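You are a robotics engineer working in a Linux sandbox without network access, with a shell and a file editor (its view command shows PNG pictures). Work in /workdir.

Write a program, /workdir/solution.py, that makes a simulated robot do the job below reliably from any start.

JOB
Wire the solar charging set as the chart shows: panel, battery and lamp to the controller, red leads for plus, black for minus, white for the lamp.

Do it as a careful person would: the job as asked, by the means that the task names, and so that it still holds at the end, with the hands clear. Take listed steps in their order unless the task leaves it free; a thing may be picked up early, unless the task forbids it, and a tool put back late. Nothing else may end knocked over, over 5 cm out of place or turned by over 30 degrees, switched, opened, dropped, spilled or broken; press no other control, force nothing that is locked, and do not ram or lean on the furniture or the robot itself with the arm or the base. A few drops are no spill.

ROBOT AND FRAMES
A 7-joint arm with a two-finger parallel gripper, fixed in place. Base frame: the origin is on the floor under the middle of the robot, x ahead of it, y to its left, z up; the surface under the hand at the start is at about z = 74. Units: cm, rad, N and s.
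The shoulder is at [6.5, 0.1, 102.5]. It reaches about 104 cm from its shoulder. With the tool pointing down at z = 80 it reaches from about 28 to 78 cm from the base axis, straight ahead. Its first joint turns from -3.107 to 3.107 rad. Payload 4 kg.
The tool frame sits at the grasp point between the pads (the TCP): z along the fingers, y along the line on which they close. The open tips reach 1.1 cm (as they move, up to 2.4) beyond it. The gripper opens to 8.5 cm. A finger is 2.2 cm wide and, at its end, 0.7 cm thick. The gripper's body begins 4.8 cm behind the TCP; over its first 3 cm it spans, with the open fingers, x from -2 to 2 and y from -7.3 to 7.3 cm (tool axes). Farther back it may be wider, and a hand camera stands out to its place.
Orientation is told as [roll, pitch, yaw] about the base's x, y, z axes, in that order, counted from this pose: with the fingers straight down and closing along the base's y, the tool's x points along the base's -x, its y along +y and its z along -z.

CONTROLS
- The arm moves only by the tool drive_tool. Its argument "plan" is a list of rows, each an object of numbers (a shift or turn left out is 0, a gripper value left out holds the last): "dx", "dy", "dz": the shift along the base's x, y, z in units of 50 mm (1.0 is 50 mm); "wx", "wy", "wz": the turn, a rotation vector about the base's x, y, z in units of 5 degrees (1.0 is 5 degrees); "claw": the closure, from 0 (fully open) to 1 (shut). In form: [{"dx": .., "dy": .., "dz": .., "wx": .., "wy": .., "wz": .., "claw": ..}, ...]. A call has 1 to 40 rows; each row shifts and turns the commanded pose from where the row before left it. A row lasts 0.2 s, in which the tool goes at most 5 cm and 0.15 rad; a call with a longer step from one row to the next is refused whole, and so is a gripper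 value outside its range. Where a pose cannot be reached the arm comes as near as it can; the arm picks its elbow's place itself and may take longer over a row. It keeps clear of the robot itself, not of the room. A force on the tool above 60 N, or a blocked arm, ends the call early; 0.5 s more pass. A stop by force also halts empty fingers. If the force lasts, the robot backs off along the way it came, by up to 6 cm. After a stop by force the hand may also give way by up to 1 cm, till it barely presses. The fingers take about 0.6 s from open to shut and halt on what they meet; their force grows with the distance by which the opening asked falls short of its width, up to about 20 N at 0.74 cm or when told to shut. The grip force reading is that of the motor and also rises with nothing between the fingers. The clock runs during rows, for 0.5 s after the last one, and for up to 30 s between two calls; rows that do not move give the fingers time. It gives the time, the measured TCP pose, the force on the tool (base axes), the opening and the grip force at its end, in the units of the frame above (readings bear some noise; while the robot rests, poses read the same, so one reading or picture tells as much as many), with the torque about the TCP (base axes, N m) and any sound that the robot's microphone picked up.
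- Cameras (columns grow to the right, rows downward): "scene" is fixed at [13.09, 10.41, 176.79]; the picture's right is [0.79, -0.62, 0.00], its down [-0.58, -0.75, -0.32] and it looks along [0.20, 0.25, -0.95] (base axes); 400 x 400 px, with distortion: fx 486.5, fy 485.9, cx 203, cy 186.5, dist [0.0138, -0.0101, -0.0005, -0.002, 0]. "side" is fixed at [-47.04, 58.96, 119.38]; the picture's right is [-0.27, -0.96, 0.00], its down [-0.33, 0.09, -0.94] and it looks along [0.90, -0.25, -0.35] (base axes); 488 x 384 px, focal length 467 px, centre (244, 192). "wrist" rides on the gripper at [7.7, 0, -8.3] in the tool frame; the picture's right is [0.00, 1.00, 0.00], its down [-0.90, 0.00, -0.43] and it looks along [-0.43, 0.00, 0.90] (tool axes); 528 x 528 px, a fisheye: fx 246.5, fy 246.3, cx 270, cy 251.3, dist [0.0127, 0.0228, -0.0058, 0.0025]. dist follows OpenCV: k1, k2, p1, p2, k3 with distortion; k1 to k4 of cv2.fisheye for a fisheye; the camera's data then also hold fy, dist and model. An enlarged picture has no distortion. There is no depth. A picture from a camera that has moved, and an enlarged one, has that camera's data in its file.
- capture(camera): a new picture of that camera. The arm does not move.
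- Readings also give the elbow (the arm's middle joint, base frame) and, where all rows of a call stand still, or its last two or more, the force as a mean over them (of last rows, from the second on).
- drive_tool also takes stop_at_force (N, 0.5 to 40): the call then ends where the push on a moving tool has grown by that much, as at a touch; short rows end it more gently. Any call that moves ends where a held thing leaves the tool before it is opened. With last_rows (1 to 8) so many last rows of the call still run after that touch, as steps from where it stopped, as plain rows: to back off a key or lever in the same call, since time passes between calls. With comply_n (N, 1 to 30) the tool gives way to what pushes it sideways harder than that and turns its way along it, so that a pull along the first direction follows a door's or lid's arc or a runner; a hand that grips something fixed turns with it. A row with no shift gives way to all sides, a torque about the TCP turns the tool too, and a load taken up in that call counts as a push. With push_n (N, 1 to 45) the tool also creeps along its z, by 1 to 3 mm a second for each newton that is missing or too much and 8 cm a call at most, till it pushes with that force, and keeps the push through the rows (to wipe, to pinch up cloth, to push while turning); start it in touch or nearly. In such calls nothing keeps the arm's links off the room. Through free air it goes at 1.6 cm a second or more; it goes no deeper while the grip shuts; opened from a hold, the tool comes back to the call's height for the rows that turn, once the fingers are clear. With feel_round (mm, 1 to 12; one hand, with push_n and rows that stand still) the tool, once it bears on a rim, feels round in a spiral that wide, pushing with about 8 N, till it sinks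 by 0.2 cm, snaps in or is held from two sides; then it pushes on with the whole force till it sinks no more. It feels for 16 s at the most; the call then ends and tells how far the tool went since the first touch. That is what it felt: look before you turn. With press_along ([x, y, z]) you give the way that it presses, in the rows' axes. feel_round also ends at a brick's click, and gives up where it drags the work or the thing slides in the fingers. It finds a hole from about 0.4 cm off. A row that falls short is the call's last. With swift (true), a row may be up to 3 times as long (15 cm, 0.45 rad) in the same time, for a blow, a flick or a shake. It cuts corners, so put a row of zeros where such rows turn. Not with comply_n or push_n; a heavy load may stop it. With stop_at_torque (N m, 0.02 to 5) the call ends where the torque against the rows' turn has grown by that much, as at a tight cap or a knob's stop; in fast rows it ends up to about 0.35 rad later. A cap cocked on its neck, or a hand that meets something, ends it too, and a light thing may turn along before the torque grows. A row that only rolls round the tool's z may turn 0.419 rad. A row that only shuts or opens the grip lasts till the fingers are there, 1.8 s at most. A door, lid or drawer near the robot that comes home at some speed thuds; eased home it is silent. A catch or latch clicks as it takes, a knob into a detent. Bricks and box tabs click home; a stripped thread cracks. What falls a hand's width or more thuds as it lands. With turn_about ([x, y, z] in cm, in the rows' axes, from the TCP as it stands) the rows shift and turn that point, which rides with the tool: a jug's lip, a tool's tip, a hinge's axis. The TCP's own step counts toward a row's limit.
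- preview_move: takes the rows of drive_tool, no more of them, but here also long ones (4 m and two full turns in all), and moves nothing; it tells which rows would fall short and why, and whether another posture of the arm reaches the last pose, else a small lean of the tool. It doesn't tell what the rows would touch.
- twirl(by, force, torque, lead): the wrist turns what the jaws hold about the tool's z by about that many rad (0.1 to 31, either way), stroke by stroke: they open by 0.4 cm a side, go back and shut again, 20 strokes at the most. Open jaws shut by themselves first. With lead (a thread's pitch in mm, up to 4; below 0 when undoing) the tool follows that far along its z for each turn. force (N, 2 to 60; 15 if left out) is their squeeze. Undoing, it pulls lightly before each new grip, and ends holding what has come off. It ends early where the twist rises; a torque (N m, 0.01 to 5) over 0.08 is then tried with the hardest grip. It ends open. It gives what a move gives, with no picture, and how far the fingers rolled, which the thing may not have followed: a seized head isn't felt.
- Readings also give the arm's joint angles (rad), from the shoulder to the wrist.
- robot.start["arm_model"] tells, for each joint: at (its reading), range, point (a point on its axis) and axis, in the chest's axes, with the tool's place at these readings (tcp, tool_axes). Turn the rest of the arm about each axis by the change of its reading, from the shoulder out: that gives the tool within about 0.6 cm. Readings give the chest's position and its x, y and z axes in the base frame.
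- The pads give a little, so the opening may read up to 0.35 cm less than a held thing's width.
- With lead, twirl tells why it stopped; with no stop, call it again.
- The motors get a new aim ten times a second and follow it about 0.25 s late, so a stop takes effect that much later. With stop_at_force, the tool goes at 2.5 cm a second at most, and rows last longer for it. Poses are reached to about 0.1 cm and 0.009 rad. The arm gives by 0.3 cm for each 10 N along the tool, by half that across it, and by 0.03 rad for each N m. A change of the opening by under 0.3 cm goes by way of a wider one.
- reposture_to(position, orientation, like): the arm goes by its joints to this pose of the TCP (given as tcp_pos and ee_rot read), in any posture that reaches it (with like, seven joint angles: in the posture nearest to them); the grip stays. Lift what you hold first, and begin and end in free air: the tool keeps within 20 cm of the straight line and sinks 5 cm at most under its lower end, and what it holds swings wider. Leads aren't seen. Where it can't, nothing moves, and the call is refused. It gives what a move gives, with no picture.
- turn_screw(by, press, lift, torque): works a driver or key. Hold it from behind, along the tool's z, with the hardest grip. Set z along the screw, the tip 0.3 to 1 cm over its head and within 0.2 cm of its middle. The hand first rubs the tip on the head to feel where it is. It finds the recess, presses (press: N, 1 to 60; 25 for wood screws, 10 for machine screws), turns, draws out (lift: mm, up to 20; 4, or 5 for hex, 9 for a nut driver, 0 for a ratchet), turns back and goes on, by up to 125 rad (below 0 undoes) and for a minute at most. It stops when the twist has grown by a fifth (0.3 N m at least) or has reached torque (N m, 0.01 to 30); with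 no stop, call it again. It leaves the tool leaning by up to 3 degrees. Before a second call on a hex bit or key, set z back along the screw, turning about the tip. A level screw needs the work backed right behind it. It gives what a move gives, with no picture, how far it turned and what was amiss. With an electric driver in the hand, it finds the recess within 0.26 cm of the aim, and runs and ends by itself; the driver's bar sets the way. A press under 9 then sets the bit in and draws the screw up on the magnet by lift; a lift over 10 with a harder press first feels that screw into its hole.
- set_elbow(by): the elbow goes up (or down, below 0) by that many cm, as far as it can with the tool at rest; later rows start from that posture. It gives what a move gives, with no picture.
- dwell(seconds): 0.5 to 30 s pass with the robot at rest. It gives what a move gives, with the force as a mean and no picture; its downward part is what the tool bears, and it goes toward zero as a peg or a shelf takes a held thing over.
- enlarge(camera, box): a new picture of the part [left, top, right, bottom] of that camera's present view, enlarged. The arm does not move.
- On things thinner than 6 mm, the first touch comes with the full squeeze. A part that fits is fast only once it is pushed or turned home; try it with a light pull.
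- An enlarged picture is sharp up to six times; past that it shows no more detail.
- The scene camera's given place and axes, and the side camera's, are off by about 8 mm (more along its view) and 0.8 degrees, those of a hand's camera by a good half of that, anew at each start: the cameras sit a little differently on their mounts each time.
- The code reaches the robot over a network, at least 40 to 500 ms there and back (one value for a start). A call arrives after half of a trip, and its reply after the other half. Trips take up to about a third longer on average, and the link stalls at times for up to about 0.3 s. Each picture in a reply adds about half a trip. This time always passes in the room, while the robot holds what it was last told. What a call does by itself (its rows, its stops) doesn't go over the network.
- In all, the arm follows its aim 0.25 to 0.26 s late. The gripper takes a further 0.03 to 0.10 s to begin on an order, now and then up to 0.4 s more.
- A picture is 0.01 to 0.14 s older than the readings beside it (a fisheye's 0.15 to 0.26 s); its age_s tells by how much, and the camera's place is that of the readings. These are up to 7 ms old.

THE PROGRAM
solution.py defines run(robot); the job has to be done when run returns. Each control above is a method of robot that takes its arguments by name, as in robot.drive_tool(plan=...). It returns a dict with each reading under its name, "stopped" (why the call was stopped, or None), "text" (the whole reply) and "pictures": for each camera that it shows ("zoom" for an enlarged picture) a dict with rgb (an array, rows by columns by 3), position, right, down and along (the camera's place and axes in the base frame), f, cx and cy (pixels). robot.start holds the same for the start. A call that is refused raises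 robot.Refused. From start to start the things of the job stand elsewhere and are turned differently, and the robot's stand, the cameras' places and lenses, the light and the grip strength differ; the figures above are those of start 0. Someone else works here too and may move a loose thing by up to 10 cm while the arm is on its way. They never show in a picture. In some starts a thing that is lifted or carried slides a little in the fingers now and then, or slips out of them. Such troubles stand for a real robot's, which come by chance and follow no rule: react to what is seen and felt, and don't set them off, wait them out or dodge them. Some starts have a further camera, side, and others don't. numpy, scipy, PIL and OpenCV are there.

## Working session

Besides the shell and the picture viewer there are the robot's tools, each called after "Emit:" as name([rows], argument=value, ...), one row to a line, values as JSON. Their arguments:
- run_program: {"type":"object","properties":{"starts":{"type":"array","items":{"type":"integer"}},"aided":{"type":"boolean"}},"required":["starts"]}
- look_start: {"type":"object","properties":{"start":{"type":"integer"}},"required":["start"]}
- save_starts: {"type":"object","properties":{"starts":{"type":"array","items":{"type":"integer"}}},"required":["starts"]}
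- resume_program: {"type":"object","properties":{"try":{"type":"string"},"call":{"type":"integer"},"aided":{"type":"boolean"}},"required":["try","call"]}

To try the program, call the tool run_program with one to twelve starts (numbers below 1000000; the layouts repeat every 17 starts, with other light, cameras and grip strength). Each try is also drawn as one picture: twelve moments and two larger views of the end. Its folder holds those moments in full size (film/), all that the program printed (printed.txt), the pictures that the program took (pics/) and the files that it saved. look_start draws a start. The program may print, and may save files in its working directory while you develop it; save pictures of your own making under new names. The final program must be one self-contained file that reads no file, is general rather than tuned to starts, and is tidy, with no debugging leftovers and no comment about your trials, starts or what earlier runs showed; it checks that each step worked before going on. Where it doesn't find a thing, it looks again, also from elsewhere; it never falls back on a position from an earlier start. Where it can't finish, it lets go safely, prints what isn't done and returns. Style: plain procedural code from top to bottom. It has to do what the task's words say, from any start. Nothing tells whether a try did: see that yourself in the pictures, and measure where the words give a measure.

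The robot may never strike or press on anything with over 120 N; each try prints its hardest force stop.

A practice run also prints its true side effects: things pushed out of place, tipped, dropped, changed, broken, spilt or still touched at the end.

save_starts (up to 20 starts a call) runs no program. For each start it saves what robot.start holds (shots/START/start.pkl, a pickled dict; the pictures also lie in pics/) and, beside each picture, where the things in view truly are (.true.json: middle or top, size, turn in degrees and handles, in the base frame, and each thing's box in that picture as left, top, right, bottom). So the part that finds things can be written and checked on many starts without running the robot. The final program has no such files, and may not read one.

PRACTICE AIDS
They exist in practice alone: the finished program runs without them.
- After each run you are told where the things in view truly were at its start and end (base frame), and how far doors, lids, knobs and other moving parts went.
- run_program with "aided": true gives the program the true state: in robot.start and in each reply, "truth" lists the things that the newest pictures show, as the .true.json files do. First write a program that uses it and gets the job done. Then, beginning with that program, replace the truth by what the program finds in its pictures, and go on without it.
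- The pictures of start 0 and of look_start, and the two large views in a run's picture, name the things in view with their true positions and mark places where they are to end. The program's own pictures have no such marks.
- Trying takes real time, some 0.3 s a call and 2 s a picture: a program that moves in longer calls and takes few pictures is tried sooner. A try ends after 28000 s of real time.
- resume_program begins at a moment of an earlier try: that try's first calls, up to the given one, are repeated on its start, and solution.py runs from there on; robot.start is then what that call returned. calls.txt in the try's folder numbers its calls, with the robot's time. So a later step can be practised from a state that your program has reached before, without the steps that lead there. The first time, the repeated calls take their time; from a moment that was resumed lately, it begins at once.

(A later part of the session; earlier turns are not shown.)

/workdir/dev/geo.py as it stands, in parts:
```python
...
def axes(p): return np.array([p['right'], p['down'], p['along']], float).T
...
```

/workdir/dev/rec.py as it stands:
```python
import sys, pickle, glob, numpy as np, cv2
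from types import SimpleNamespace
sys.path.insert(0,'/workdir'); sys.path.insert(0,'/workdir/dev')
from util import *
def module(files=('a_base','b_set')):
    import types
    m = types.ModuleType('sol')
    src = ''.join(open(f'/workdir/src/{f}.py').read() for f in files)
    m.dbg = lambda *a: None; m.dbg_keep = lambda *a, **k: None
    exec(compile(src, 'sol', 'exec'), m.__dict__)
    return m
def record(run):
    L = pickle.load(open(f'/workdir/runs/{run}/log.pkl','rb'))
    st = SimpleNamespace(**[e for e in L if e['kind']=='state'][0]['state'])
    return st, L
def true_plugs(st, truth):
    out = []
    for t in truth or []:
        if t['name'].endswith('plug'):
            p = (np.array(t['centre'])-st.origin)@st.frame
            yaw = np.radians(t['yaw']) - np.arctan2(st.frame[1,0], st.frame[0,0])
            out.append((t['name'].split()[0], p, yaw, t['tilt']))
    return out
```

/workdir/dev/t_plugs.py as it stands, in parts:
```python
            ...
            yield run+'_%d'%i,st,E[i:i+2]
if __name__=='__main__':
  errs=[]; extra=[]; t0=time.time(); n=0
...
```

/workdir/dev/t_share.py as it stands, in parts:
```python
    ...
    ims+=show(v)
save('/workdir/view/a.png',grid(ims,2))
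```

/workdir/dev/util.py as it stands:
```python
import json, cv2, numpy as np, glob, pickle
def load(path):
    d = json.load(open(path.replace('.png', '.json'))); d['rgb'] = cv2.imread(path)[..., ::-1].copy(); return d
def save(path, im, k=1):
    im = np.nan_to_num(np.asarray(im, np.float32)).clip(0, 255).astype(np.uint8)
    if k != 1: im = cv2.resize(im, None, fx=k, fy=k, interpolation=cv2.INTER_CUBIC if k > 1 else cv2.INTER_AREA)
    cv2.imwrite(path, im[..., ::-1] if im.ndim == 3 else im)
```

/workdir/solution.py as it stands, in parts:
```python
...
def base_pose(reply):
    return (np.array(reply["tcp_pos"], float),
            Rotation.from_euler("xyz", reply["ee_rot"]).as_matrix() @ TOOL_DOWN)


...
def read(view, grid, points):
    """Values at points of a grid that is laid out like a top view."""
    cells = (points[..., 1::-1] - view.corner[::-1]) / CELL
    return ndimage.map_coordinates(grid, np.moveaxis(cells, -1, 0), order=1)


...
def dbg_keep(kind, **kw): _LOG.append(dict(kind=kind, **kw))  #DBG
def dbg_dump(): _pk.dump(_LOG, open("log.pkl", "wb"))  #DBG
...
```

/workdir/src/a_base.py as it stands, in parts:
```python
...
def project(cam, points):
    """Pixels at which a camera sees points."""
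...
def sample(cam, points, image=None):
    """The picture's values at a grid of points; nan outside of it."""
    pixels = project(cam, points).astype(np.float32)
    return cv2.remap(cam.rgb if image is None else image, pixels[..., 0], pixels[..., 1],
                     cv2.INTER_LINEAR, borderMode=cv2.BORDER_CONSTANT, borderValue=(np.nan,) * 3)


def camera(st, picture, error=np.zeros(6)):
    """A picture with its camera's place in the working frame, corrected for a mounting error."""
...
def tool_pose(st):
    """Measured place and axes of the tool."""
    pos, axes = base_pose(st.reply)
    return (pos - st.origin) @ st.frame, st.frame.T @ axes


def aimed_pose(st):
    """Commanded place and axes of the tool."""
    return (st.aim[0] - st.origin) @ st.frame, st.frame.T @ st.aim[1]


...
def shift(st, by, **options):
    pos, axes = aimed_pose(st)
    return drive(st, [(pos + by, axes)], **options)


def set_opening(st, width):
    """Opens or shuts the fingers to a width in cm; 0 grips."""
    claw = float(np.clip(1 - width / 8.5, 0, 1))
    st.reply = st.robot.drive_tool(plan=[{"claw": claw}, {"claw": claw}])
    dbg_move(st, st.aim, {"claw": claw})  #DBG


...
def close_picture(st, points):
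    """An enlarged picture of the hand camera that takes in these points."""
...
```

```bash
cd /workdir && cat > dev/t_over.py <<'E'
from rec import *
S = module()
def top(st, e, cell, x0=-32, x1=40, y1=-35, z=0.5):
    xs, ys = np.arange(x0,x1,cell), np.arange(3,y1,-cell)
    G = np.stack(np.broadcast_arrays(xs[None,:], ys[:,None], z),-1)
    im, best = 0, -1
    for p in e['pics']:
        cam = S.camera(st,p,st.cam_error); A=S.sample(cam,G)
        l=(G-cam.pos)/np.linalg.norm(G-cam.pos,axis=-1,keepdims=True)
        c=np.isfinite(A[...,:1])*(l@cam.axes[:,2:])
        im=np.where(c>best,A,im); best=np.maximum(best,c)
    return np.nan_to_num(im).clip(0,255).astype(np.uint8)
def tops(run, cell=0.12, kind='over', **k):
    st, L = record(run)
    ims=[]
    for e in L:
        if e['kind']==kind:
            im=top(st,e,cell,**k)
            cv2.putText(im,'%d t=%d'%(len(ims),e['time']),(3,im.shape[0]-5),0,0.5,(255,255,0),1)
            ims.append(im)
    return ims
def grid(ims,cols):
    ims=list(ims)+[ims[0]*0]*(-len(ims)%cols)
    return np.vstack([np.hstack(ims[i:i+cols]) for i in range(0,len(ims),cols)])
if __name__=='__main__':
    # run cell cols x0 x1 idx...
    ims=tops(sys.argv[1], cell=float(sys.argv[2]), x0=float(sys.argv[4]), x1=float(sys.argv[5]))
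    idx=[int(v) for v in sys.argv[6:]] or range(len(ims))
    print(len(ims))
    save('/workdir/view/a.png',grid([ims[i] for i in idx],int(sys.argv[3])))
E
cd dev && python3 t_over.py 012_start8 0.12 4 -5 38 4 5 6 7 8 9 10 11 12 13 14 15
```

```text
28
```

View /workdir/view/a.png

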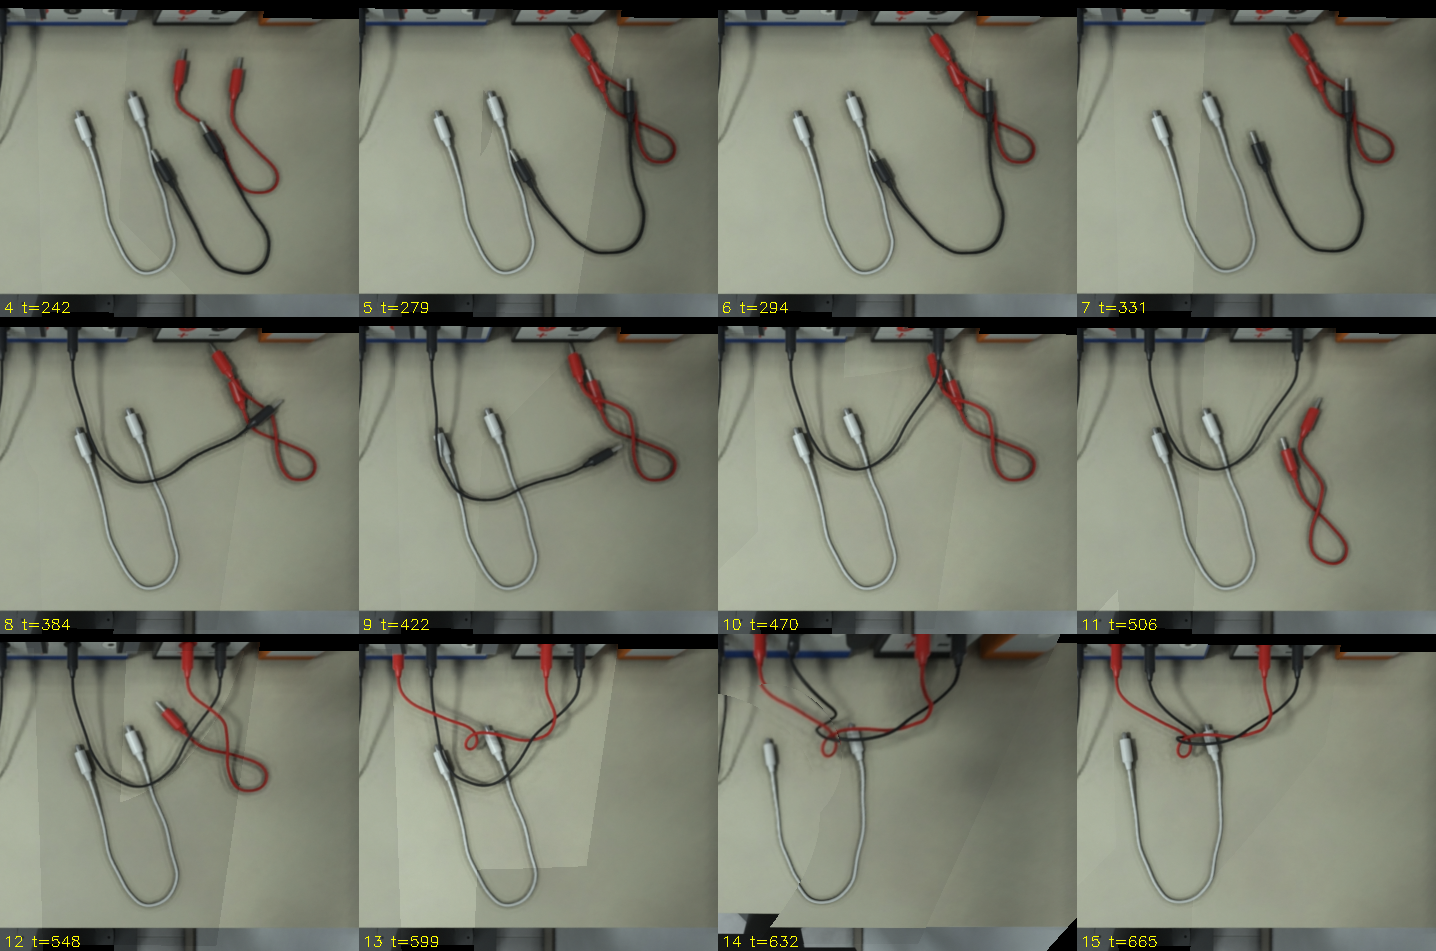

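```bash
cd /workdir && awk 'NR>=170 && NR<=183 || NR>=274 && NR<=312' runs/012_start8/dbg.txt | cut -c1-230 | sed "s/'stop_at_force'/S/; s/namespace//; s/array//"; grep -n -v "FORCE" runs/012_start8/dbg.txt | grep -E "\} [a-z]" | cut -c1-260 | head
```

```text
  t=355 [ 17.07 -16.17   2.83] yaw 20 err [ 0.    0.01 -0.05] F [ 0.1  0.  -0. ] 1.23 {'claw': 1.0}  [] [-3.1, -1.0, -2.0, 2.2, 1.7, -1.1, 2.4]
take: height 0.16 off 0.02 opening 1.23
  t=363 [ 7.6  -8.61  7.97] yaw 0 err [0.1  0.04 0.08] F [ 1.2 -0.3 -0.4] 1.23 {S: 4}  [] [-2.5, -0.9, -1.8, 2.2, 1.8, -1.0, 1.5]
  t=367 [ 3.7  -4.55  6.37] yaw 0 err [ 0.03  0.09 -0.02] F [ 0.1  0.2 -0.2] 1.23 {S: 4}  [] [-2.5, -1.0, -1.9, 2.1, 1.7, -1.0, 1.3]
  t=370 [ 3.75 -3.55  6.42] yaw 0 err [ 0.08 -1.61  0.03] F [-1.1 -0.7 -1. ] 1.23 {S: 6} stopped in row 9: FORCE a [] [-2.5, -1.0, -1.9, 2.0, 1.7, -1.0, 1.3]
  t=375 [ 3.68 -1.96  6.51] yaw -0 err [0. 0. 0.] F [-1.3 -6.8  0.6] 1.23 feel stopped in row 3: it sank and bears again, or is held from t ['the tool went since the first touch: [0.74, 0.0, 0.04]', 'heard: snap'] [-2.5, -1.0, -1.
  t=377 [ 3.69 -1.93  6.47] yaw -1 err [ 0.01 -1.17 -0.04] F [-0.8 -0.7 -1.4] 1.23 {S: 17} stopped in row 7: FORCE a [] [-2.5, -1.0, -1.9, 1.9, 1.8, -1.1, 1.2]
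push: first 1.42 gap -0.05 heard 'heard: snap'
  t=379 [ 3.68 -1.96  6.48] yaw -0 err [-0.01  0.67  0.01] F [-0.6  0.   0.2] 1.23 {S: 3} stopped in row 4: FORCE a [] [-2.5, -1.0, -1.9, 1.9, 1.8, -1.1, 1.2]
pull: moved 0.03
  t=380 [ 3.68 -1.96  6.48] yaw -0 err [0. 0. 0.] F [-0.2  0.1  0.1] 2.39 {'claw': 0.7176470588235294}  [] [-2.5, -1.0, -1.9, 1.9, 1.8, -1.1, 1.2]
  t=381 [ 3.64 -2.51  8.96] yaw -0 err [-0.05 -0.05  0.03] F [-0.9 -0.4 -0.3] 2.39 {}  [] [-2.5, -1.0, -1.8, 1.9, 1.9, -1.1, 1.2]
  t=382 [ 3.68 -2.51 11.06] yaw -0 err [-0.01 -0.05  0.06] F [0.  0.7 0.5] 2.39 {}  [] [-2.5, -0.9, -1.8, 1.9, 1.9, -1.1, 1.1]
  t=384 [  4.15 -11.32  32.79] yaw -0 err [-0.1   0.04  0.1 ] F [-0.  -0.3  0.6] 2.39 {}  [] [-2.4, -0.7, -1.6, 1.4, 2.5, -1.8, 0.8]
take: height 0.14 off 0.08 opening 1.21
  t=577 [ 5.45 -6.59  7.88] yaw 0 err [ 0.01 -0.15 -0.05] F [ 0.5  0.1 -0.1] 1.21 {S: 4}  [] [-2.5, -0.9, -1.8, 2.1, 1.8, -1.0, 1.4]
  t=581 [ 0.12 -4.91  6.42] yaw 0 err [ 0.04 -0.17 -0.01] F [ 0.4 -0.1 -0.2] 1.21 {S: 4}  [] [-2.4, -1.0, -1.8, 2.1, 1.7, -1.0, 1.3]
  t=582 [ 0.11 -4.7   6.39] yaw 0 err [ 0.08 -0.13 -0.05] F [ 0.2 -0.   0.1] 1.21 {}  [] [-2.4, -1.0, -1.8, 2.1, 1.7, -1.0, 1.3]
  t=585 [ 0.07 -3.91  6.37] yaw 0 err [ 0.04 -2.09 -0.07] F [ 0.1 -0.2 -0.4] 1.21 {S: 6} stopped in row 7: FORCE a [] [-2.4, -1.0, -1.9, 2.0, 1.7, -1.0, 1.2]
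  t=590 [ 0.05 -2.47  6.46] yaw -0 err [0. 0. 0.] F [ 0.3 -6.9  1.2] 1.21 feel stopped in row 3: it sank and bears again, or is held from t ['the tool went since the first touch: [0.7, 0.02, 0.07]', 'heard: snap'] [-2.4, -1.0, -1.
  t=592 [ 0.07 -2.44  6.37] yaw -0 err [ 0.02 -1.49 -0.09] F [-0.  -1.4 -1.6] 1.21 {S: 17} stopped in row 8: FORCE a [] [-2.4, -1.0, -1.9, 1.9, 1.8, -1.0, 1.1]
push: first 1.67 gap 0.31 heard 'heard: snap'
  t=594 [ 0.08 -2.45  6.36] yaw -0 err [ 0.01  0.69 -0.01] F [ 0.5 -0.5 -0.5] 1.21 {S: 3} stopped in row 3: FORCE a [] [-2.4, -1.0, -1.9, 2.0, 1.8, -1.0, 1.1]
pull: moved 0.01
  t=595 [ 0.04 -2.46  6.46] yaw -0 err [-0.04 -0.01  0.1 ] F [ 0.  -0.1 -0. ] 2.4 {'claw': 0.7176470588235294}  [] [-2.4, -1.0, -1.9, 2.0, 1.8, -1.0, 1.1]
  t=596 [ 0.04 -3.    8.91] yaw -0 err [-0.04 -0.01  0.11] F [ 0.1 -1.   0. ] 2.4 {}  [] [-2.4, -1.0, -1.8, 2.0, 1.9, -1.1, 1.1]
  t=597 [ 0.04 -3.04 11.06] yaw -0 err [-0.04 -0.05  0.06] F [-0.2  0.8  0.4] 2.4 {}  [] [-2.4, -0.9, -1.8, 1.9, 1.9, -1.1, 1.1]
  t=600 [  4.36 -11.45  32.79] yaw 0 err [ 0.11 -0.09  0.1 ] F [-0.2 -0.4  0.8] 2.4 {}  [] [-2.4, -0.7, -1.6, 1.4, 2.5, -1.8, 0.8]
moves [(np.float64(15.0), 'white', [4.8, -12.3, 0.4], np.float32(1.18), 8), (np.float64(16.5), 'white', [11.0, -10.3, 0.4], np.float32(1.33), 29)]
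  t=605 [ 4.96 -4.68 18.76] yaw -0 err [ 0.15 -0.05  0.02] F [ 0.1  0.5 -0.8] 2.4 {}  [] [-2.5, -0.9, -1.7, 1.7, 2.3, -1.4, 0.9]
grip [  4.78 -12.36   0.38] 1.1 (pads=([  4.78386128, -12.36      ,   0.38287902]), lean=0.0, thickness=1.2, width=2.4, cost=np.float32(2.487202)) [[  0.8 -11.4   0. ]]
  t=608 [ 4.96 -4.67 18.77] yaw -0 err [ 0.15 -0.04  0.03] F [-0.2 -0.2  0.2] 2.4 {'claw': 0.7176470588235294}  [] [-2.5, -0.9, -1.7, 1.7, 2.3, -1.4, 0.9]
  t=610 [  4.8  -12.27   8.01] yaw 22 err [0.01 0.09 0.13] F [-0.5  0.  -0.5] 2.4 {}  [] [-2.5, -0.9, -1.9, 2.0, 2.1, -1.1, 1.5]
  t=612 [  4.84 -12.33   7.92] yaw 22 err [0.06 0.12 0.16] F [0.2 0.3 0.2] 2.4 {}  [] [-2.5, -0.9, -1.9, 2.0, 2.1, -1.1, 1.5]
  t=614 [  4.82 -12.5    3.44] yaw 22 err [ 0.04 -0.05  0.06] F [-0.3  0.  -0.7] 2.4 {S: 3}  [] [-2.6, -1.0, -2.0, 2.1, 2.0, -1.0, 1.6]
  t=616 [  4.79 -12.52   2.52] yaw 22 err [ 0.01 -0.07  0.64] F [-0.7  0.9  0. ] 2.4 {S: 3} stopped in row 7: FORCE a [] [-2.6, -1.0, -2.0, 2.1, 2.0, -1.0, 1.6]
  t=617 [  4.79 -12.51   2.64] yaw 22 err [ 0.    0.01 -0.01] F [ 0.   0.  -0.1] 2.4 {}  [] [-2.6, -1.0, -2.0, 2.1, 2.0, -1.0, 1.6]
  t=619 [  4.8  -12.51   2.64] yaw 22 err [ 0.01  0.01 -0.01] F [-0.2 -0.2 -0.1] 1.25 {'claw': 1.0}  [] [-2.6, -1.0, -2.0, 2.1, 2.0, -1.0, 1.6]
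take: height 0.14 off 0.15 opening 1.25
  t=623 [  0.86 -11.22   4.91] yaw 0 err [0.07 0.14 0.03] F [0.6 0.8 0. ] 1.25 {S: 4}  [] [-2.4, -1.0, -1.9, 2.0, 2.0, -1.1, 1.1]
  t=624 [  0.85 -11.24   3.41] yaw 0 err [0.06 0.12 0.03] F [ 1.4  2.5 -0.3] 1.25 {S: 3}  [] [-2.4, -1.0, -1.9, 2.0, 2.0, -1.1, 1.1]
  t=626 [  0.84 -11.04   2.63] yaw 0 err [0.05 0.32 0.75] F [0.8 2.4 0.6] 1.25 {S: 3} stopped in row 7: FORCE a [] [-2.4, -1.0, -1.9, 2.0, 2.0, -1.1, 1.1]
  t=628 [  0.89 -11.09   2.78] yaw 0 err [ 0.05 -0.05  0.02] F [1.6 2.2 1.4] 1.25 {}  [] [-2.4, -1.0, -1.9, 2.0, 2.0, -1.1, 1.1]
  t=629 [  0.85 -11.24   2.71] yaw 0 err [ 0.01 -0.2  -0.05] F [0.5 1.  0.5] 2.37 {'claw': 0.7176470588235294}  [] [-2.4, -1.0, -1.9, 2.0, 2.0, -1.1, 1.1]
  t=630 [  0.77 -11.27   5.3 ] yaw 0 err [-0.06 -0.22  0.04] F [-0.6 -0.8 -0.2] 2.37 {}  [] [-2.4, -1.0, -1.9, 2.0, 2.0, -1.1, 1.1]
  t=631 [  0.97 -10.9   10.74] yaw 0 err [ 0.14  0.14 -0.26] F [ 4.  11.3 -9.5] 2.44 {}  [] [-2.4, -0.9, -1.8, 2.0, 2.2, -1.2, 1.0]
  t=632 [  1.95 -10.01  17.81] yaw 1 err [ -2.3    1.35 -14.88] F [2.4 2.6 5.7] 0.0 {} stopped in row 4: the force on the tool passed its limit at  [] [-2.4, -0.8, -1.7, 1.8, 2.3, -1.3, 0.9]
moves [(np.float64(6.6), 'white', [1.1, -11.4, 0.1], np.float32(1.26), 8), (np.float64(16.3), 'white', [11.4, -10.1, 0.2], np.float32(1.23), 29)]
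  t=639 [ 0.99 -3.78 16.68] yaw -0 err [-0.12 -0.07 -2.06] F [-0.2  0.7  0.1] 0.0 {}  [] [-2.4, -0.9, -1.7, 1.7, 2.2, -1.4, 0.8]
grip [  0.82 -11.     0.15] 1.43 (pads=([  0.86108226, -11.24721367,   0.14943951]), lean=0.26, thickness=1.2, width=2.4, cost=np.float32(0.0)) [[  0.9 -11.2   0.1]]
  t=641 [ 0.99 -3.79 16.68] yaw -0 err [-0.   -0.01  0.  ] F [ 0.1 -0.  -0.2] 0.0 {'claw': 0.7176470588235294}  [] [-2.4, -0.9, -1.7, 1.7, 2.2, -1.4, 0.8]
  t=643 [  0.91 -11.67   8.07] yaw 8 err [-0.03  0.1  -0.02] F [-0.   0.2 -0.6] 0.0 {}  [] [-2.4, -0.8, -1.9, 2.3, 1.8, -0.9, 1.6]
  t=646 [  0.9  -11.71   3.64] yaw 8 err [-0.04  0.06  0.05] F [ 0.1  0.1 -0.3] 0.0 {S: 3}  [] [-2.4, -0.9, -2.0, 2.3, 1.6, -0.9, 1.7]
306:  t=632 [  1.95 -10.01  17.81] yaw 1 err [ -2.3    1.35 -14.88] F [2.4 2.6 5.7] 0.0 {} stopped in row 4: the force on the tool passed its limit at  [] [-2.4, -0.8, -1.7, 1.8, 2.3, -1.3, 0.9]
```

```bash
cd /workdir/dev && python3 t_over.py 012_start13 0.12 4 -8 36 7 8 9 10 11 12 13 14 15 16 17 18; cd ..; awk '/^grip/{n++} n>=9' runs/012_start13/dbg.txt | grep -E "^(grip|take|push)|passed|F \[.*[0-9]{2}\.|F \[[^]]*[3-9]\." | cut -c1-150 | sed "s/'stop_at_force'/S/; s/namespace//; s/array//" | head -50
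```

```text
20
grip [  9.06 -11.4    0.  ] 1.35 (pads=([ 9.05972655, -9.9       ,  0.        ]), lean=0.0, thickness=1.2, width=2.4, cost=np.float32(1.
take: height 0.07 off 0.08 opening 1.23
grip [ 9.86 -8.4   0.  ] 1.47 (pads=([ 9.85972655, -8.65      ,  0.        ]), lean=0.26, thickness=1.2, width=2.4, cost=np.float32(0.0)
take: height 0.09 off 0.09 opening 1.25
push: first 0.49 gap -0.09 heard 'heard: snap'
grip [-2.38 -4.56  1.13] 1.43 (pads=([  7.70825512, -10.39185962,   0.95119755]), lean=0.0, thickness=0.4, width=1.1, cost=np.float32(14
take: height 0.46 off 0.09 opening 1.08
grip [-2.38 -4.58  1.13] 1.43 (pads=([  7.70825512, -10.41185962,   0.95119755]), lean=0.0, thickness=0.4, width=1.1, cost=np.float32(16
take: height 0.28 off 0.22 opening 1.08
grip [-2.28 -4.56  1.13] 1.42 (pads=([  7.86025046, -10.31899411,   0.95119755]), lean=0.0, thickness=0.4, width=1.1, cost=np.float32(15
take: height 0.11 off 0.06 opening 0.26
  t=595 [  5.97 -13.17   3.42] yaw 36 err [0.06 0.06 0.04] F [0.2 3.5 0.6] 0.18 {S: 3}  [] [1.2, 0.9, 0.7, 1.6, 2.5, -0.9, 1.2]
  t=598 [  5.96 -13.09   2.95] yaw 36 err [ 0.04 -0.12  0.05] F [0.4 4.6 1.6] 0.18 {}  [] [1.2, 0.9, 0.7, 1.6, 2.5, -0.9, 1.2]
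  t=602 [  5.84 -13.34   5.33] yaw 36 err [-0.08 -0.32 -0.07] F [0.6 3.6 0.2] 1.12 {}  [] [1.2, 0.9, 0.7, 1.6, 2.5, -0.9, 1.1]
grip [ 0.22 -7.1   1.07] 1.09 (pads=([ 3.85640596, -9.18681205,  0.89119755]), lean=0.0, thickness=0.4, width=1.1, cost=np.float64(8.043
take: height 0.13 off 0.07 opening 0.23
  t=638 [  1.29 -13.04   2.7 ] yaw 13 err [0.05 0.01 0.09] F [1.1 3.  0.8] 0.78 {'claw': 0.8705882352941177}  [] [1.3, 1.0, 0.8, 1.5, 2.4, -1.0, 0.7]
  t=641 [  1.34 -12.87  10.67] yaw 13 err [ 0.11  0.17 -0.33] F [ 4.2 12.9 -6.1] 1.16 {}  [] [1.3, 0.8, 0.8, 1.5, 2.5, -1.1, 0.7]
  t=643 [ 4.16 -9.84 17.04] yaw 3 err [ -0.37   1.36 -15.66] F [ -1.7  17.4 -13.2] 1.16 {} stopped in row 6: the arm was blocked; the commanded pose i
grip [ 2.88 -4.06  0.21] 1.48 (pads=([ 3.91564789, -9.14977269,  0.29943951]), lean=0.0, thickness=0.4, width=1.1, cost=np.float64(7.321
take: height 0.43 off 0.08 opening 1.14
grip [ 2.94 -4.04  0.19] 1.46 (pads=([ 3.85320674, -9.15316663,  0.27543951]), lean=0.0, thickness=0.4, width=1.1, cost=np.float64(9.884
take: height 0.46 off 0.16 opening 1.14
grip [ 2.96 -4.    0.17] 1.44 (pads=([ 3.90101299, -9.11223608,  0.26343951]), lean=0.0, thickness=0.4, width=1.1, cost=np.float64(13.41
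take: height 0.45 off 0.00 opening 1.14
grip [ 2.96 -3.94  0.17] 1.42 (pads=([ 3.63991161, -8.0827495 ,  0.08343951]), lean=0.0, thickness=0.4, width=1.1, cost=np.float64(14.62
take: height 0.11 off 0.13 opening 0.29
  t=742 [  0.1  -12.8    2.66] yaw -17 err [ 0.08 -0.06 -0.04] F [2.4 3.2 0.7] 0.88 {'claw': 0.8705882352941177}  [] [1.4, 1.0, 0.9, 1.5, 2.3, -1.0, 0
  t=744 [  0.55 -12.25  10.48] yaw -17 err [ 0.53  0.49 -0.52] F [  6.7  16.9 -11.6] 1.06 {}  [] [1.4, 0.9, 0.9, 1.5, 2.4, -1.2, 0.2]
grip [10.32 -6.68 -0.86] 1.46 (pads=([10.12997945, -6.84277604, -0.86175804]), lean=0.26, thickness=1.2, width=2.4, cost=np.float64(0.0)
take: height 0.07 off 0.09 opening 1.24
push: first 0.50 gap -0.10 heard 'heard: snap'
```

View /workdir/view/a.png

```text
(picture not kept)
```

```bash
cd /workdir/dev && python3 t_over.py 012_start5 0.1 3 -8 36 7 8 11 13 14 15; cd ..; awk '/^grip/{n++} n>=9' runs/012_start5/dbg.txt | grep -E "^(moves|grip|take|push|preview)" | sed "s/np.float..//g; s/namespace//; s/array//" | cut -c1-170 | head -14; echo; grep -E "^preview" runs/012_start6/dbg.txt | cut -c1-200 | head -3; for s in 011_start{0,1,2,3} 012_start{4,5,6,7,8,9,10,11,12,13,14,16}; do echo $s $(grep -m1 reposture runs/$s/dbg.txt | sed "s/.*reposture': //" | sed 's/\([0-9]\.[0-9][0-9]\)[0-9]*/\1/g'); done
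```

```text
23
grip [ 5.81 -9.12 -0.51] 1.31 (pads=([  2.2615835 , -15.38653658,  -0.51487902]), lean=0.0, thickness=0.4, width=1.6, cost=(3.55)) [[ -4.7 -21.4  -0.7]]
take: height 0.09 off 0.04 opening 0.24
moves []
moves [((8.2), 'white', [-0.8, -14.1, -0.4], (1.41), 8), ((17.4), 'white', [11.7, -12.3, -0.5], (0.87), 29)]
grip [ -0.85 -14.08  -0.38] 1.4 (pads=([ -0.94632183, -14.31189823,  -0.38287902]), lean=0.26, thickness=1.2, width=2.4, cost=(0.0)) [[ -0.9 -14.3  -0.4]]
take: height 0.05 off 0.26 opening 1.25
push: first 0.47 gap -0.09 heard 'heard: snap'
moves []
moves [((8.9), 'white', [11.8, -12.2, -0.4], (0.86), 29)]
moves []
moves [((11.6), 'white', [11.7, -12.2, -0.4], (0.83), 29)]
moves []
moves [((7.0), 'white', [11.8, -12.3, -0.4], (0.85), 29)]
moves []

preview would fall short: row 1, 2, 3 (row 1: joint 1 at its end (1 is at the shoulder); short by 3.5 cm and 0.087 rad; another posture of the arm reaches the last pose)
preview would fall short: row 1, 2, 3 (row 1: joint 1 at its end (1 is at the shoulder); short by 4.1 cm and 0.105 rad; another posture of the arm reaches the last pose)
preview would fall short: row 1, 2, 3 (row 1: joint 1 at its end (1 is at the shoulder); short by 3.5 cm and 0.087 rad; another posture of the arm reaches the last pose)
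011_start0 [1.32, 0.3, 0.3, 1.6, 2.7, -1.2, 0.0]} [] [2.3, 0.1, 1.4, 1.7, 3.1, -1.2, 0.0]
011_start1 [1.20, 0.3, 0.3, 1.6, 2.7, -1.2, 0.0]} [] [1.3, 0.2, 0.5, 1.6, 3.1, -1.2, -0.0]
011_start2 [1.23, 0.3, 0.3, 1.6, 2.7, -1.2, 0.0]} [] [1.5, 0.1, 0.6, 1.6, 3.1, -1.2, -0.0]
011_start3 [1.00, 0.3, 0.3, 1.6, 2.7, -1.2, 0.0]} [] [1.7, 0.1, 1.1, 1.7, 3.0, -1.2, 0.0]
012_start4 [1.22, 0.3, 0.3, 1.6, 2.7, -1.2, 0.0]} [] [1.3, 0.2, 0.4, 1.6, 3.1, -1.2, -0.0]
012_start5 [1.19, 0.3, 0.3, 1.6, 2.7, -1.2, 0.0]} [] [1.4, 0.1, 0.6, 1.6, 3.1, -1.2, -0.0]
012_start6 [0.14, 0.3, 0.3, 1.6, 2.7, -1.2, 0.0]} [] [-0.7, -0.1, -0.4, 1.8, 3.1, -1.2, 0.1]
012_start7 [1.08, 0.3, 0.3, 1.6, 2.7, -1.2, 0.0]} [] [1.3, 0.2, 0.7, 1.6, 3.0, -1.2, 0.0]
012_start8 [0.28, 0.3, 0.3, 1.6, 2.7, -1.2, 0.0]} [] [-0.6, -0.1, -0.5, 1.8, 3.1, -1.2, 0.1]
012_start9 [1.25, 0.3, 0.3, 1.6, 2.7, -1.2, 0.0]} [] [1.5, 0.2, 0.7, 1.6, 3.0, -1.2, 0.0]
012_start10 [1.23, 0.3, 0.3, 1.6, 2.7, -1.2, 0.0]} [] [1.7, 0.1, 0.8, 1.7, 3.1, -1.2, -0.0]
012_start11 [1.40, 0.3, 0.3, 1.6, 2.7, -1.2, 0.0]} [] [2.3, 0.7, 2.1, 1.8, 2.4, -1.6, 0.8]
012_start12 [1.20, 0.3, 0.3, 1.6, 2.7, -1.2, 0.0]} [] [1.7, 0.1, 0.9, 1.7, 3.1, -1.2, -0.0]
012_start13 [1.21, 0.3, 0.3, 1.6, 2.7, -1.2, 0.0]} [] [1.4, 0.2, 0.6, 1.6, 3.0, -1.2, 0.0]
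012_start14 [1.13, 0.3, 0.3, 1.6, 2.7, -1.2, 0.0]} [] [1.3, 0.2, 0.5, 1.6, 3.1, -1.2, -0.0]
012_start16 [1.13, 0.3, 0.3, 1.6, 2.7, -1.2, 0.0]} [] [1.3, 0.2, 0.5, 1.6, 3.1, -1.2, -0.0]
```

View /workdir/view/a.png

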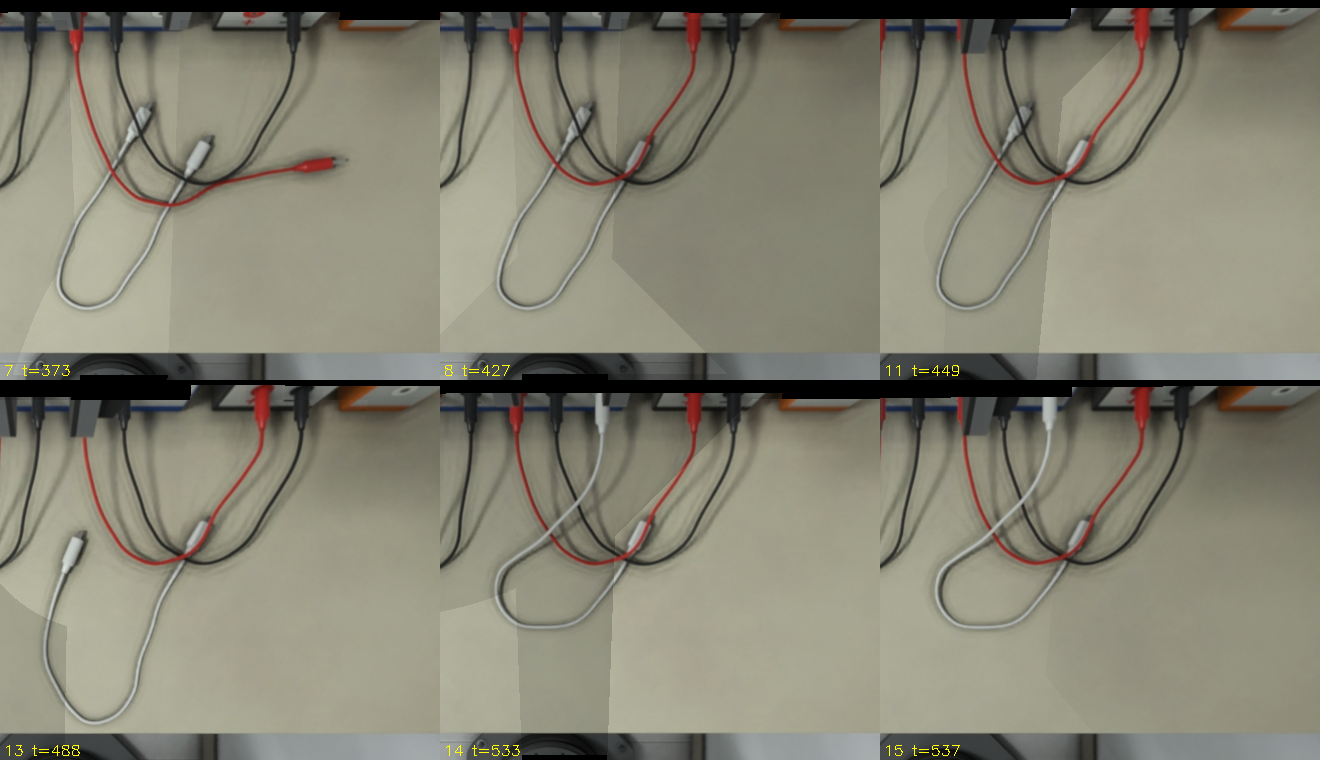

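```bash
cd /workdir; f(){ sed "s/'stop_at_force'/S/; s/namespace//; s/array//; s/ err \[[^]]*\]//; s/\[-\?[0-9.]*, -\?[0-9.]*, -\?[0-9.]*, .*\]$//" | cut -c1-170; }; awk '/^take/{n++} n==1' runs/012_start10/dbg.txt | f | head -9; echo; awk '/^take/{n++} n==1' runs/012_start14/dbg.txt | f | head -9; echo;  awk '/^take/{n++} n==11' runs/012_start12/dbg.txt | f | head -12
cat > dev/t_partner.py <<'E'
from rec import *
import glob
rows=[]
for r in sorted(glob.glob('/workdir/runs/01[12]_*')):
    st,L=record(r.split('/')[-1]); O=[e for e in L if e['kind']=='over']
    def plugs(e):
        P=[]
        for t in e['truth']:
            for c,p,y,tilt in true_plugs(st,t):
                if not any(np.linalg.norm(p-q[1])<0.1 for q in P): P.append((c,p,y))
        return P
    for a,b in zip(O,O[1:]):
        new=[i for i in range(10) if b['filled'][i] and not a['filled'][i]]
        if not new: continue
        i=new[0]; j={0:2,2:0,1:3,3:1,4:7,7:4,5:8,8:5,6:9,9:6}[i]
        if a['filled'][j]: continue
        col=st.sockets[i].colour
        loc=[e for e in L if e['kind']=='local' and a['time']<e['time']<b['time']][0]['plug']
        A=[p for p in plugs(a) if p[0]==col and p[1][2]<2.5]; B=[p for p in plugs(b) if p[0]==col and p[1][2]<2.5]
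        A.sort(key=lambda p:np.linalg.norm(p[1][:2]-loc[:2]))
        if len(A)<2 or not B: continue
        pa=A[1]; pb=min(B,key=lambda p:np.linalg.norm(p[1]-pa[1]))
        mv=st.sockets[i].pos[:2]-[0,1.4]-loc[:2]
        rows.append((i,mv[0],mv[1],pa[1][0]-loc[0],*(pb[1]-pa[1])[:2],np.degrees((pb[2]-pa[2]+np.pi)%(2*np.pi)-np.pi)))
rows=np.array(sorted(rows))
for i in range(10):
    print(i,' '.join('(%d,%d>%d,%d,%d°)'%tuple(np.round(r[[1,2,4,5,6]])) for r in rows if r[0]==i))
E
cd dev; python3 t_partner.py
```

```text
take: height 0.04 off 0.07 opening 1.24
  t=82 [-2.   -7.01  6.09] yaw 5 F [ 0.6 -0.1  0.2] 0.0 {S: 4} stopped in row 9: the held thing left the tool; the commande [] 
  t=84 [-2.   -7.02  6.09] yaw 5 F [-0.1  0.4 -0.1] 2.4 {'claw': 0.7176470588235294}  [] 
  t=85 [-2.02 -7.65  8.53] yaw 5 F [-0.6 -0.1 -0.2] 2.4 {}  [] 
  t=86 [-1.95 -7.75 11.12] yaw 5 F [0.1 0.7 0.1] 2.4 {}  [] 
  t=88 [  3.45 -11.19  32.8 ] yaw -0 F [-0.  -0.3  0.6] 2.4 {}  [] 
moves [(np.float64(7.1), 'red', [-21.6, -13.8, -0.0], np.float32(1.38), -20), (np.float64(16.6), 'red', [-14.8, -14.1, -0.1], np.float32(1.35), -8), (np.float64(13.2), 'b
  t=105 [-1.79  0.92 18.72] yaw -0 F [-0.   0.5 -0.3] 2.4 {}  [] 
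grip [-1.59 -6.4   0.06] 1.34 (pads=([-1.57939696, -6.64955013,  0.06      ]), lean=0.26, thickness=1.2, width=2.4, cost=np.float32(0.0)) [[-1.6 -6.6  0.1]]

take: height 0.12 off 0.16 opening 1.23
  t=81 [-5.61 -6.68  7.82] yaw 14 F [-0.4  0.8 -0.8] 0.0 {S: 4} stopped in row 15: the held thing left the tool; the command [] 
  t=82 [-5.55 -6.71  7.75] yaw 14 F [-0.1  0.  -0.1] 2.4 {'claw': 0.7176470588235294}  [] 
  t=83 [-5.36 -7.21 10.19] yaw 14 F [ 0.  -0.1  0.6] 2.4 {}  [] 
  t=84 [-5.35 -7.19 10.97] yaw 14 F [0.6 0.  0.1] 2.4 {}  [] 
  t=86 [  2.31 -11.36  32.52] yaw 0 F [ 0.1 -0.4  0.9] 2.4 {}  [] 
moves [(np.float64(34.9), 'red', [-28.0, -9.3, -0.2], np.float32(1.21), -22), (np.float64(15.9), 'red', [-21.3, -10.7, -0.2], np.float32(1.33), -10), (np.float64(5.3), 'b
  t=101 [-5.33  0.59 18.57] yaw -0 F [-0.1  0.5 -0.5] 2.4 {}  [] 
grip [-5.2 -4.9  0.5] 1.01 (pads=([-5.08229614, -5.11904966,  0.50287902]), lean=0.26, thickness=1.2, width=2.4, cost=np.float32(0.0)) [[-5.1 -5.1  0.5]]

take: height 0.06 off 0.10 opening 1.25
  t=592 [19.89 -6.15  7.73] yaw -0 F [-1.6  2.1 -0.9] 1.25 {S: 4} stopped in row 34: FORCE  [] 
  t=595 [21.96 -9.75  7.78] yaw -0 F [-0.2  0.5 -0.2] 1.25 {S: 4}  [] 
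  t=598 [21.98 -9.65  3.69] yaw -0 F [-0.6  0.9  0.5] 1.25 {S: 3}  [] 
  t=600 [22.03 -9.7   2.76] yaw -0 F [-0.4  0.4  0.8] 1.25 {S: 3} stopped in row 7: FORCE a [] 
  t=601 [22.03 -9.71  2.87] yaw -0 F [-0.   0.   0.6] 1.25 {}  [] 
  t=603 [22.03 -9.71  2.87] yaw -0 F [-0.  -0.1 -0. ] 2.39 {'claw': 0.7176470588235294}  [] 
  t=604 [ 22.02 -10.33   5.19] yaw -0 F [-0.2 -0.1 -0.5] 2.39 {}  [] 
  t=605 [ 21.96 -10.35  11.06] yaw -0 F [-0.6 -0.1 -0.8] 2.39 {}  [] 
  t=608 [  3.7  -11.34  32.38] yaw -0 F [-0.5 -0.4  0.5] 2.39 {}  [] 
moves [(np.float64(6.3), 'white', [0.9, -11.0, 0.6], np.float32(1.42), 7), (np.float64(5.2), 'white', [22.7, -8.6, -0.5], np.float32(1.38), 29)]
  t=616 [22.69 -1.06 19.16] yaw 0 F [ 0.4  0.4 -0.1] 2.39 {}  [] 
0 (0,12>0,0,-14°) (0,10>2,1,-38°) (1,7>1,1,-17°) (1,12>3,1,-47°) (2,8>2,1,-13°) (2,8>2,2,-20°) (3,9>3,2,-20°) (3,11>3,3,-41°)
1 (-15,7>1,-1,-38°) (-9,9>1,0,-23°) (-7,4>0,0,-1°) (-6,9>1,0,-29°) (-5,8>1,0,-25°) (-2,5>0,0,-8°) (0,6>1,1,1°)
2 (4,8>-1,0,33°) (11,9>0,0,49°) (11,10>0,0,56°) (11,4>0,0,34°) (12,9>0,0,59°) (12,11>0,0,75°) (12,3>0,0,42°) (14,6>0,0,18°)
3 (-3,5>0,0,-7°) (-3,10>-3,1,37°) (-3,8>-2,2,-2°) (-2,5>-2,1,-2°) (-1,4>-1,0,-14°) (-1,4>0,0,-11°) (-1,2>0,0,-12°) (0,7>0,0,18°) (5,8>-1,4,21°)
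4 (-31,5>-14,-5,-81°) (-31,10>-14,-2,-83°) (-28,13>-11,0,-75°) (-28,9>-4,0,-24°) (-28,11>-10,0,-73°) (-27,9>-10,-1,-66°) (-27,4>-9,-2,-49°) (-26,11>-8,-1,-92°) (-25,14>-7,0,-102°) (-24,8>-7,-2,-159°) (-18,9>-2,0,-60°) (-16,17>-8,1,-66°)
5 (-13,14>-1,0,-54°)
6 (0,4>0,0,11°) (7,14>0,0,4°) (9,13>0,0,3°)
7 (-15,13>-3,0,22°) (-10,17>-2,0,27°) (-7,8>-5,7,24°)
8 (-4,4>0,0,-6°) (-3,11>-3,9,-14°) (-3,9>-3,2,17°) (-3,4>0,0,-18°) (-3,11>-4,2,26°) (-2,7>-2,0,-8°) (-2,10>-2,2,10°) (-1,7>-2,1,13°) (-1,5>0,0,2°) (-1,9>-1,1,31°) (-1,14>-1,0,32°) (1,10>-2,2,23°) (1,14>-2,-1,14°) (9,16>1,1,34°)
9 (6,7>-2,1,27°) (20,6>-5,7,41°) (20,7>-5,7,66°) (20,7>-3,-5,111°) (20,7>-5,7,46°) (21,17>0,0,51°) (21,6>-1,4,27°) (21,10>-7,5,68°) (22,7>-4,7,38°) (25,16>0,-2,93°) (27,15>-1,-5,101°)
```

```bash
cd /workdir; cp solution.py dev/solution_v012.py; grep -n -E " (62[6-9]|63[0-2])\.[0-9] s" runs/012_start8/calls.txt | head -8; grep -n -E " (63[5-9]|64[0-2]|7(39|4[0-4]))\.[0-9] s" runs/012_start13/calls.txt | head -14; python3 - <<'E'
import pickle
for r in ('012_start8','012_start13'):
    d=pickle.load(open(f'/workdir/runs/{r}/log.pkl','rb')); s=[e for e in d if e['kind']=='state'][0]['state']; print(r, s['reply']['pictures'].keys(), list(s))
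E
ls runs/012_start8/pics | sed 's/^[0-9]*_//' | sort | uniq -c; ls runs/012_start13/pics | sed 's/^[0-9]*_//' | sort | uniq -c
cat > dev/mkexp.py <<'E'
# usage: mkexp.py expfile run...   -> solution.py that restores the state of whichever run fits and calls experiment(st)
import sys, pickle, base64, numpy as np
from types import SimpleNamespace
src=''.join(open(f'/workdir/src/{f}.py').read() for f in ('a_base','b_set','c_leads','dbg','d_work'))
run=sys.argv[2]
d=pickle.load(open(f'/workdir/runs/{run}/log.pkl','rb')); s=dict([e for e in d if e['kind']=='state'][0]['state'])
s.pop('reply'); s['lens']=SimpleNamespace(**{**vars(s['lens']),'rgb':np.zeros((528,528,0))})
fills=[(e['time'],e['filled']) for e in d if 'filled' in e]
blob=base64.b64encode(pickle.dumps((s,fills))).decode()
src+=f'''
def run(robot):
    import base64
    s, fills = _pk.loads(base64.b64decode("{blob}"))
    st = SimpleNamespace(**s); st.robot, st.reply, st.truths, st.story = robot, robot.start, [], ""
    st.aim = base_pose(robot.start)
    for k, v in dict(table=0.15).items(): setattr(st, k, v)
    f = [f for t, f in fills if t <= robot.start["time_s"] + 0.01]
    for so, v in zip(st.sockets, f[-1] if f else ()): so.filled = v
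    dbg_keep("state", state={{k: v for k, v in vars(st).items() if k not in ("robot", "truths")}})
    try: experiment(st)
    finally: print(st.story, [int(s.filled) for s in st.sockets]); dbg_dump()
'''+open(sys.argv[1]).read()
open('/workdir/solution.py','w').write(src)
E
```

```text
318:318 626.3 s drive_tool
319:319 627.5 s drive_tool
320:320 628.8 s drive_tool
321:321 630.0 s drive_tool
322:322 631.0 s drive_tool
323:323 632.4 s drive_tool
324:324 632.5 s enlarge
325:325 632.7 s enlarge
327:327 638.0 s drive_tool
328:328 639.8 s drive_tool
329:329 640.8 s drive_tool
330:330 642.6 s drive_tool
331:331 642.8 s enlarge
332:332 642.9 s enlarge
393:393 739.2 s drive_tool
394:394 740.5 s drive_tool
395:395 741.7 s drive_tool
396:396 742.9 s drive_tool
397:397 744.0 s drive_tool
012_start8 dict_keys([]) ['reply', 'aim', 'origin', 'frame', 'cam_error', 'heard', 'failures', 'table', 'story', 'lens', 'sockets']
012_start13 dict_keys([]) ['reply', 'aim', 'origin', 'frame', 'cam_error', 'heard', 'failures', 'table', 'story', 'lens', 'sockets']
      1 scene.json
      1 scene.png
      1 side.json
      1 side.png
      2 wrist.json
      2 wrist.png
    128 zoom.json
    128 zoom.png
      1 scene.json
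      1 scene.png
      1 side.json
      1 side.png
      2 wrist.json
      2 wrist.png
     98 zoom.json
     98 zoom.png
```

```bash
cd /workdir; cat > dev/e_hook.py <<'E'
def snap(st, name):
    from PIL import Image
    pos, axes = tool_pose(st)
    tip = pos + 1.0 * axes[:, 2]
    ims = [close_picture(st, [tip + 5 * X, tip - 5 * X, tip + 4 * axes[:, 2], tip - 3 * axes[:, 2]])["rgb"]]
    if not hasattr(st, "side"): st.side = camera(st, st.robot.capture(camera="side")["pictures"]["side"])
    u, v = project(st.side, tip)
    ims.append(st.robot.enlarge(camera="side", box=[int(u - 45), int(v - 45), int(u + 45), int(v + 45)])["pictures"]["zoom"]["rgb"])
    Image.fromarray(np.vstack([cv2.resize(np.asarray(i, np.uint8), (300, 300)) for i in ims])).save("s_%s.png" % name)
def experiment(st):
    snap(st, "0")
    ok = shift(st, (20 - aimed_pose(st)[0][2]) * Z, step=0.5, stop_at_force=3)
    snap(st, "1")
    print(ok, np.round(tool_pose(st)[0], 1))
    if ok: return
    shift(st, np.array([1.0, 2.0, 0]), step=0.5, stop_at_force=3)
    snap(st, "2")
    set_opening(st, 6)
    snap(st, "3")
    ok = shift(st, (20 - aimed_pose(st)[0][2]) * Z, step=0.5, stop_at_force=3)
    snap(st, "4")
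    print(ok, np.round(tool_pose(st)[0], 1))
E
python3 dev/mkexp.py dev/e_hook.py 012_start8
```

```text
(no output)
```

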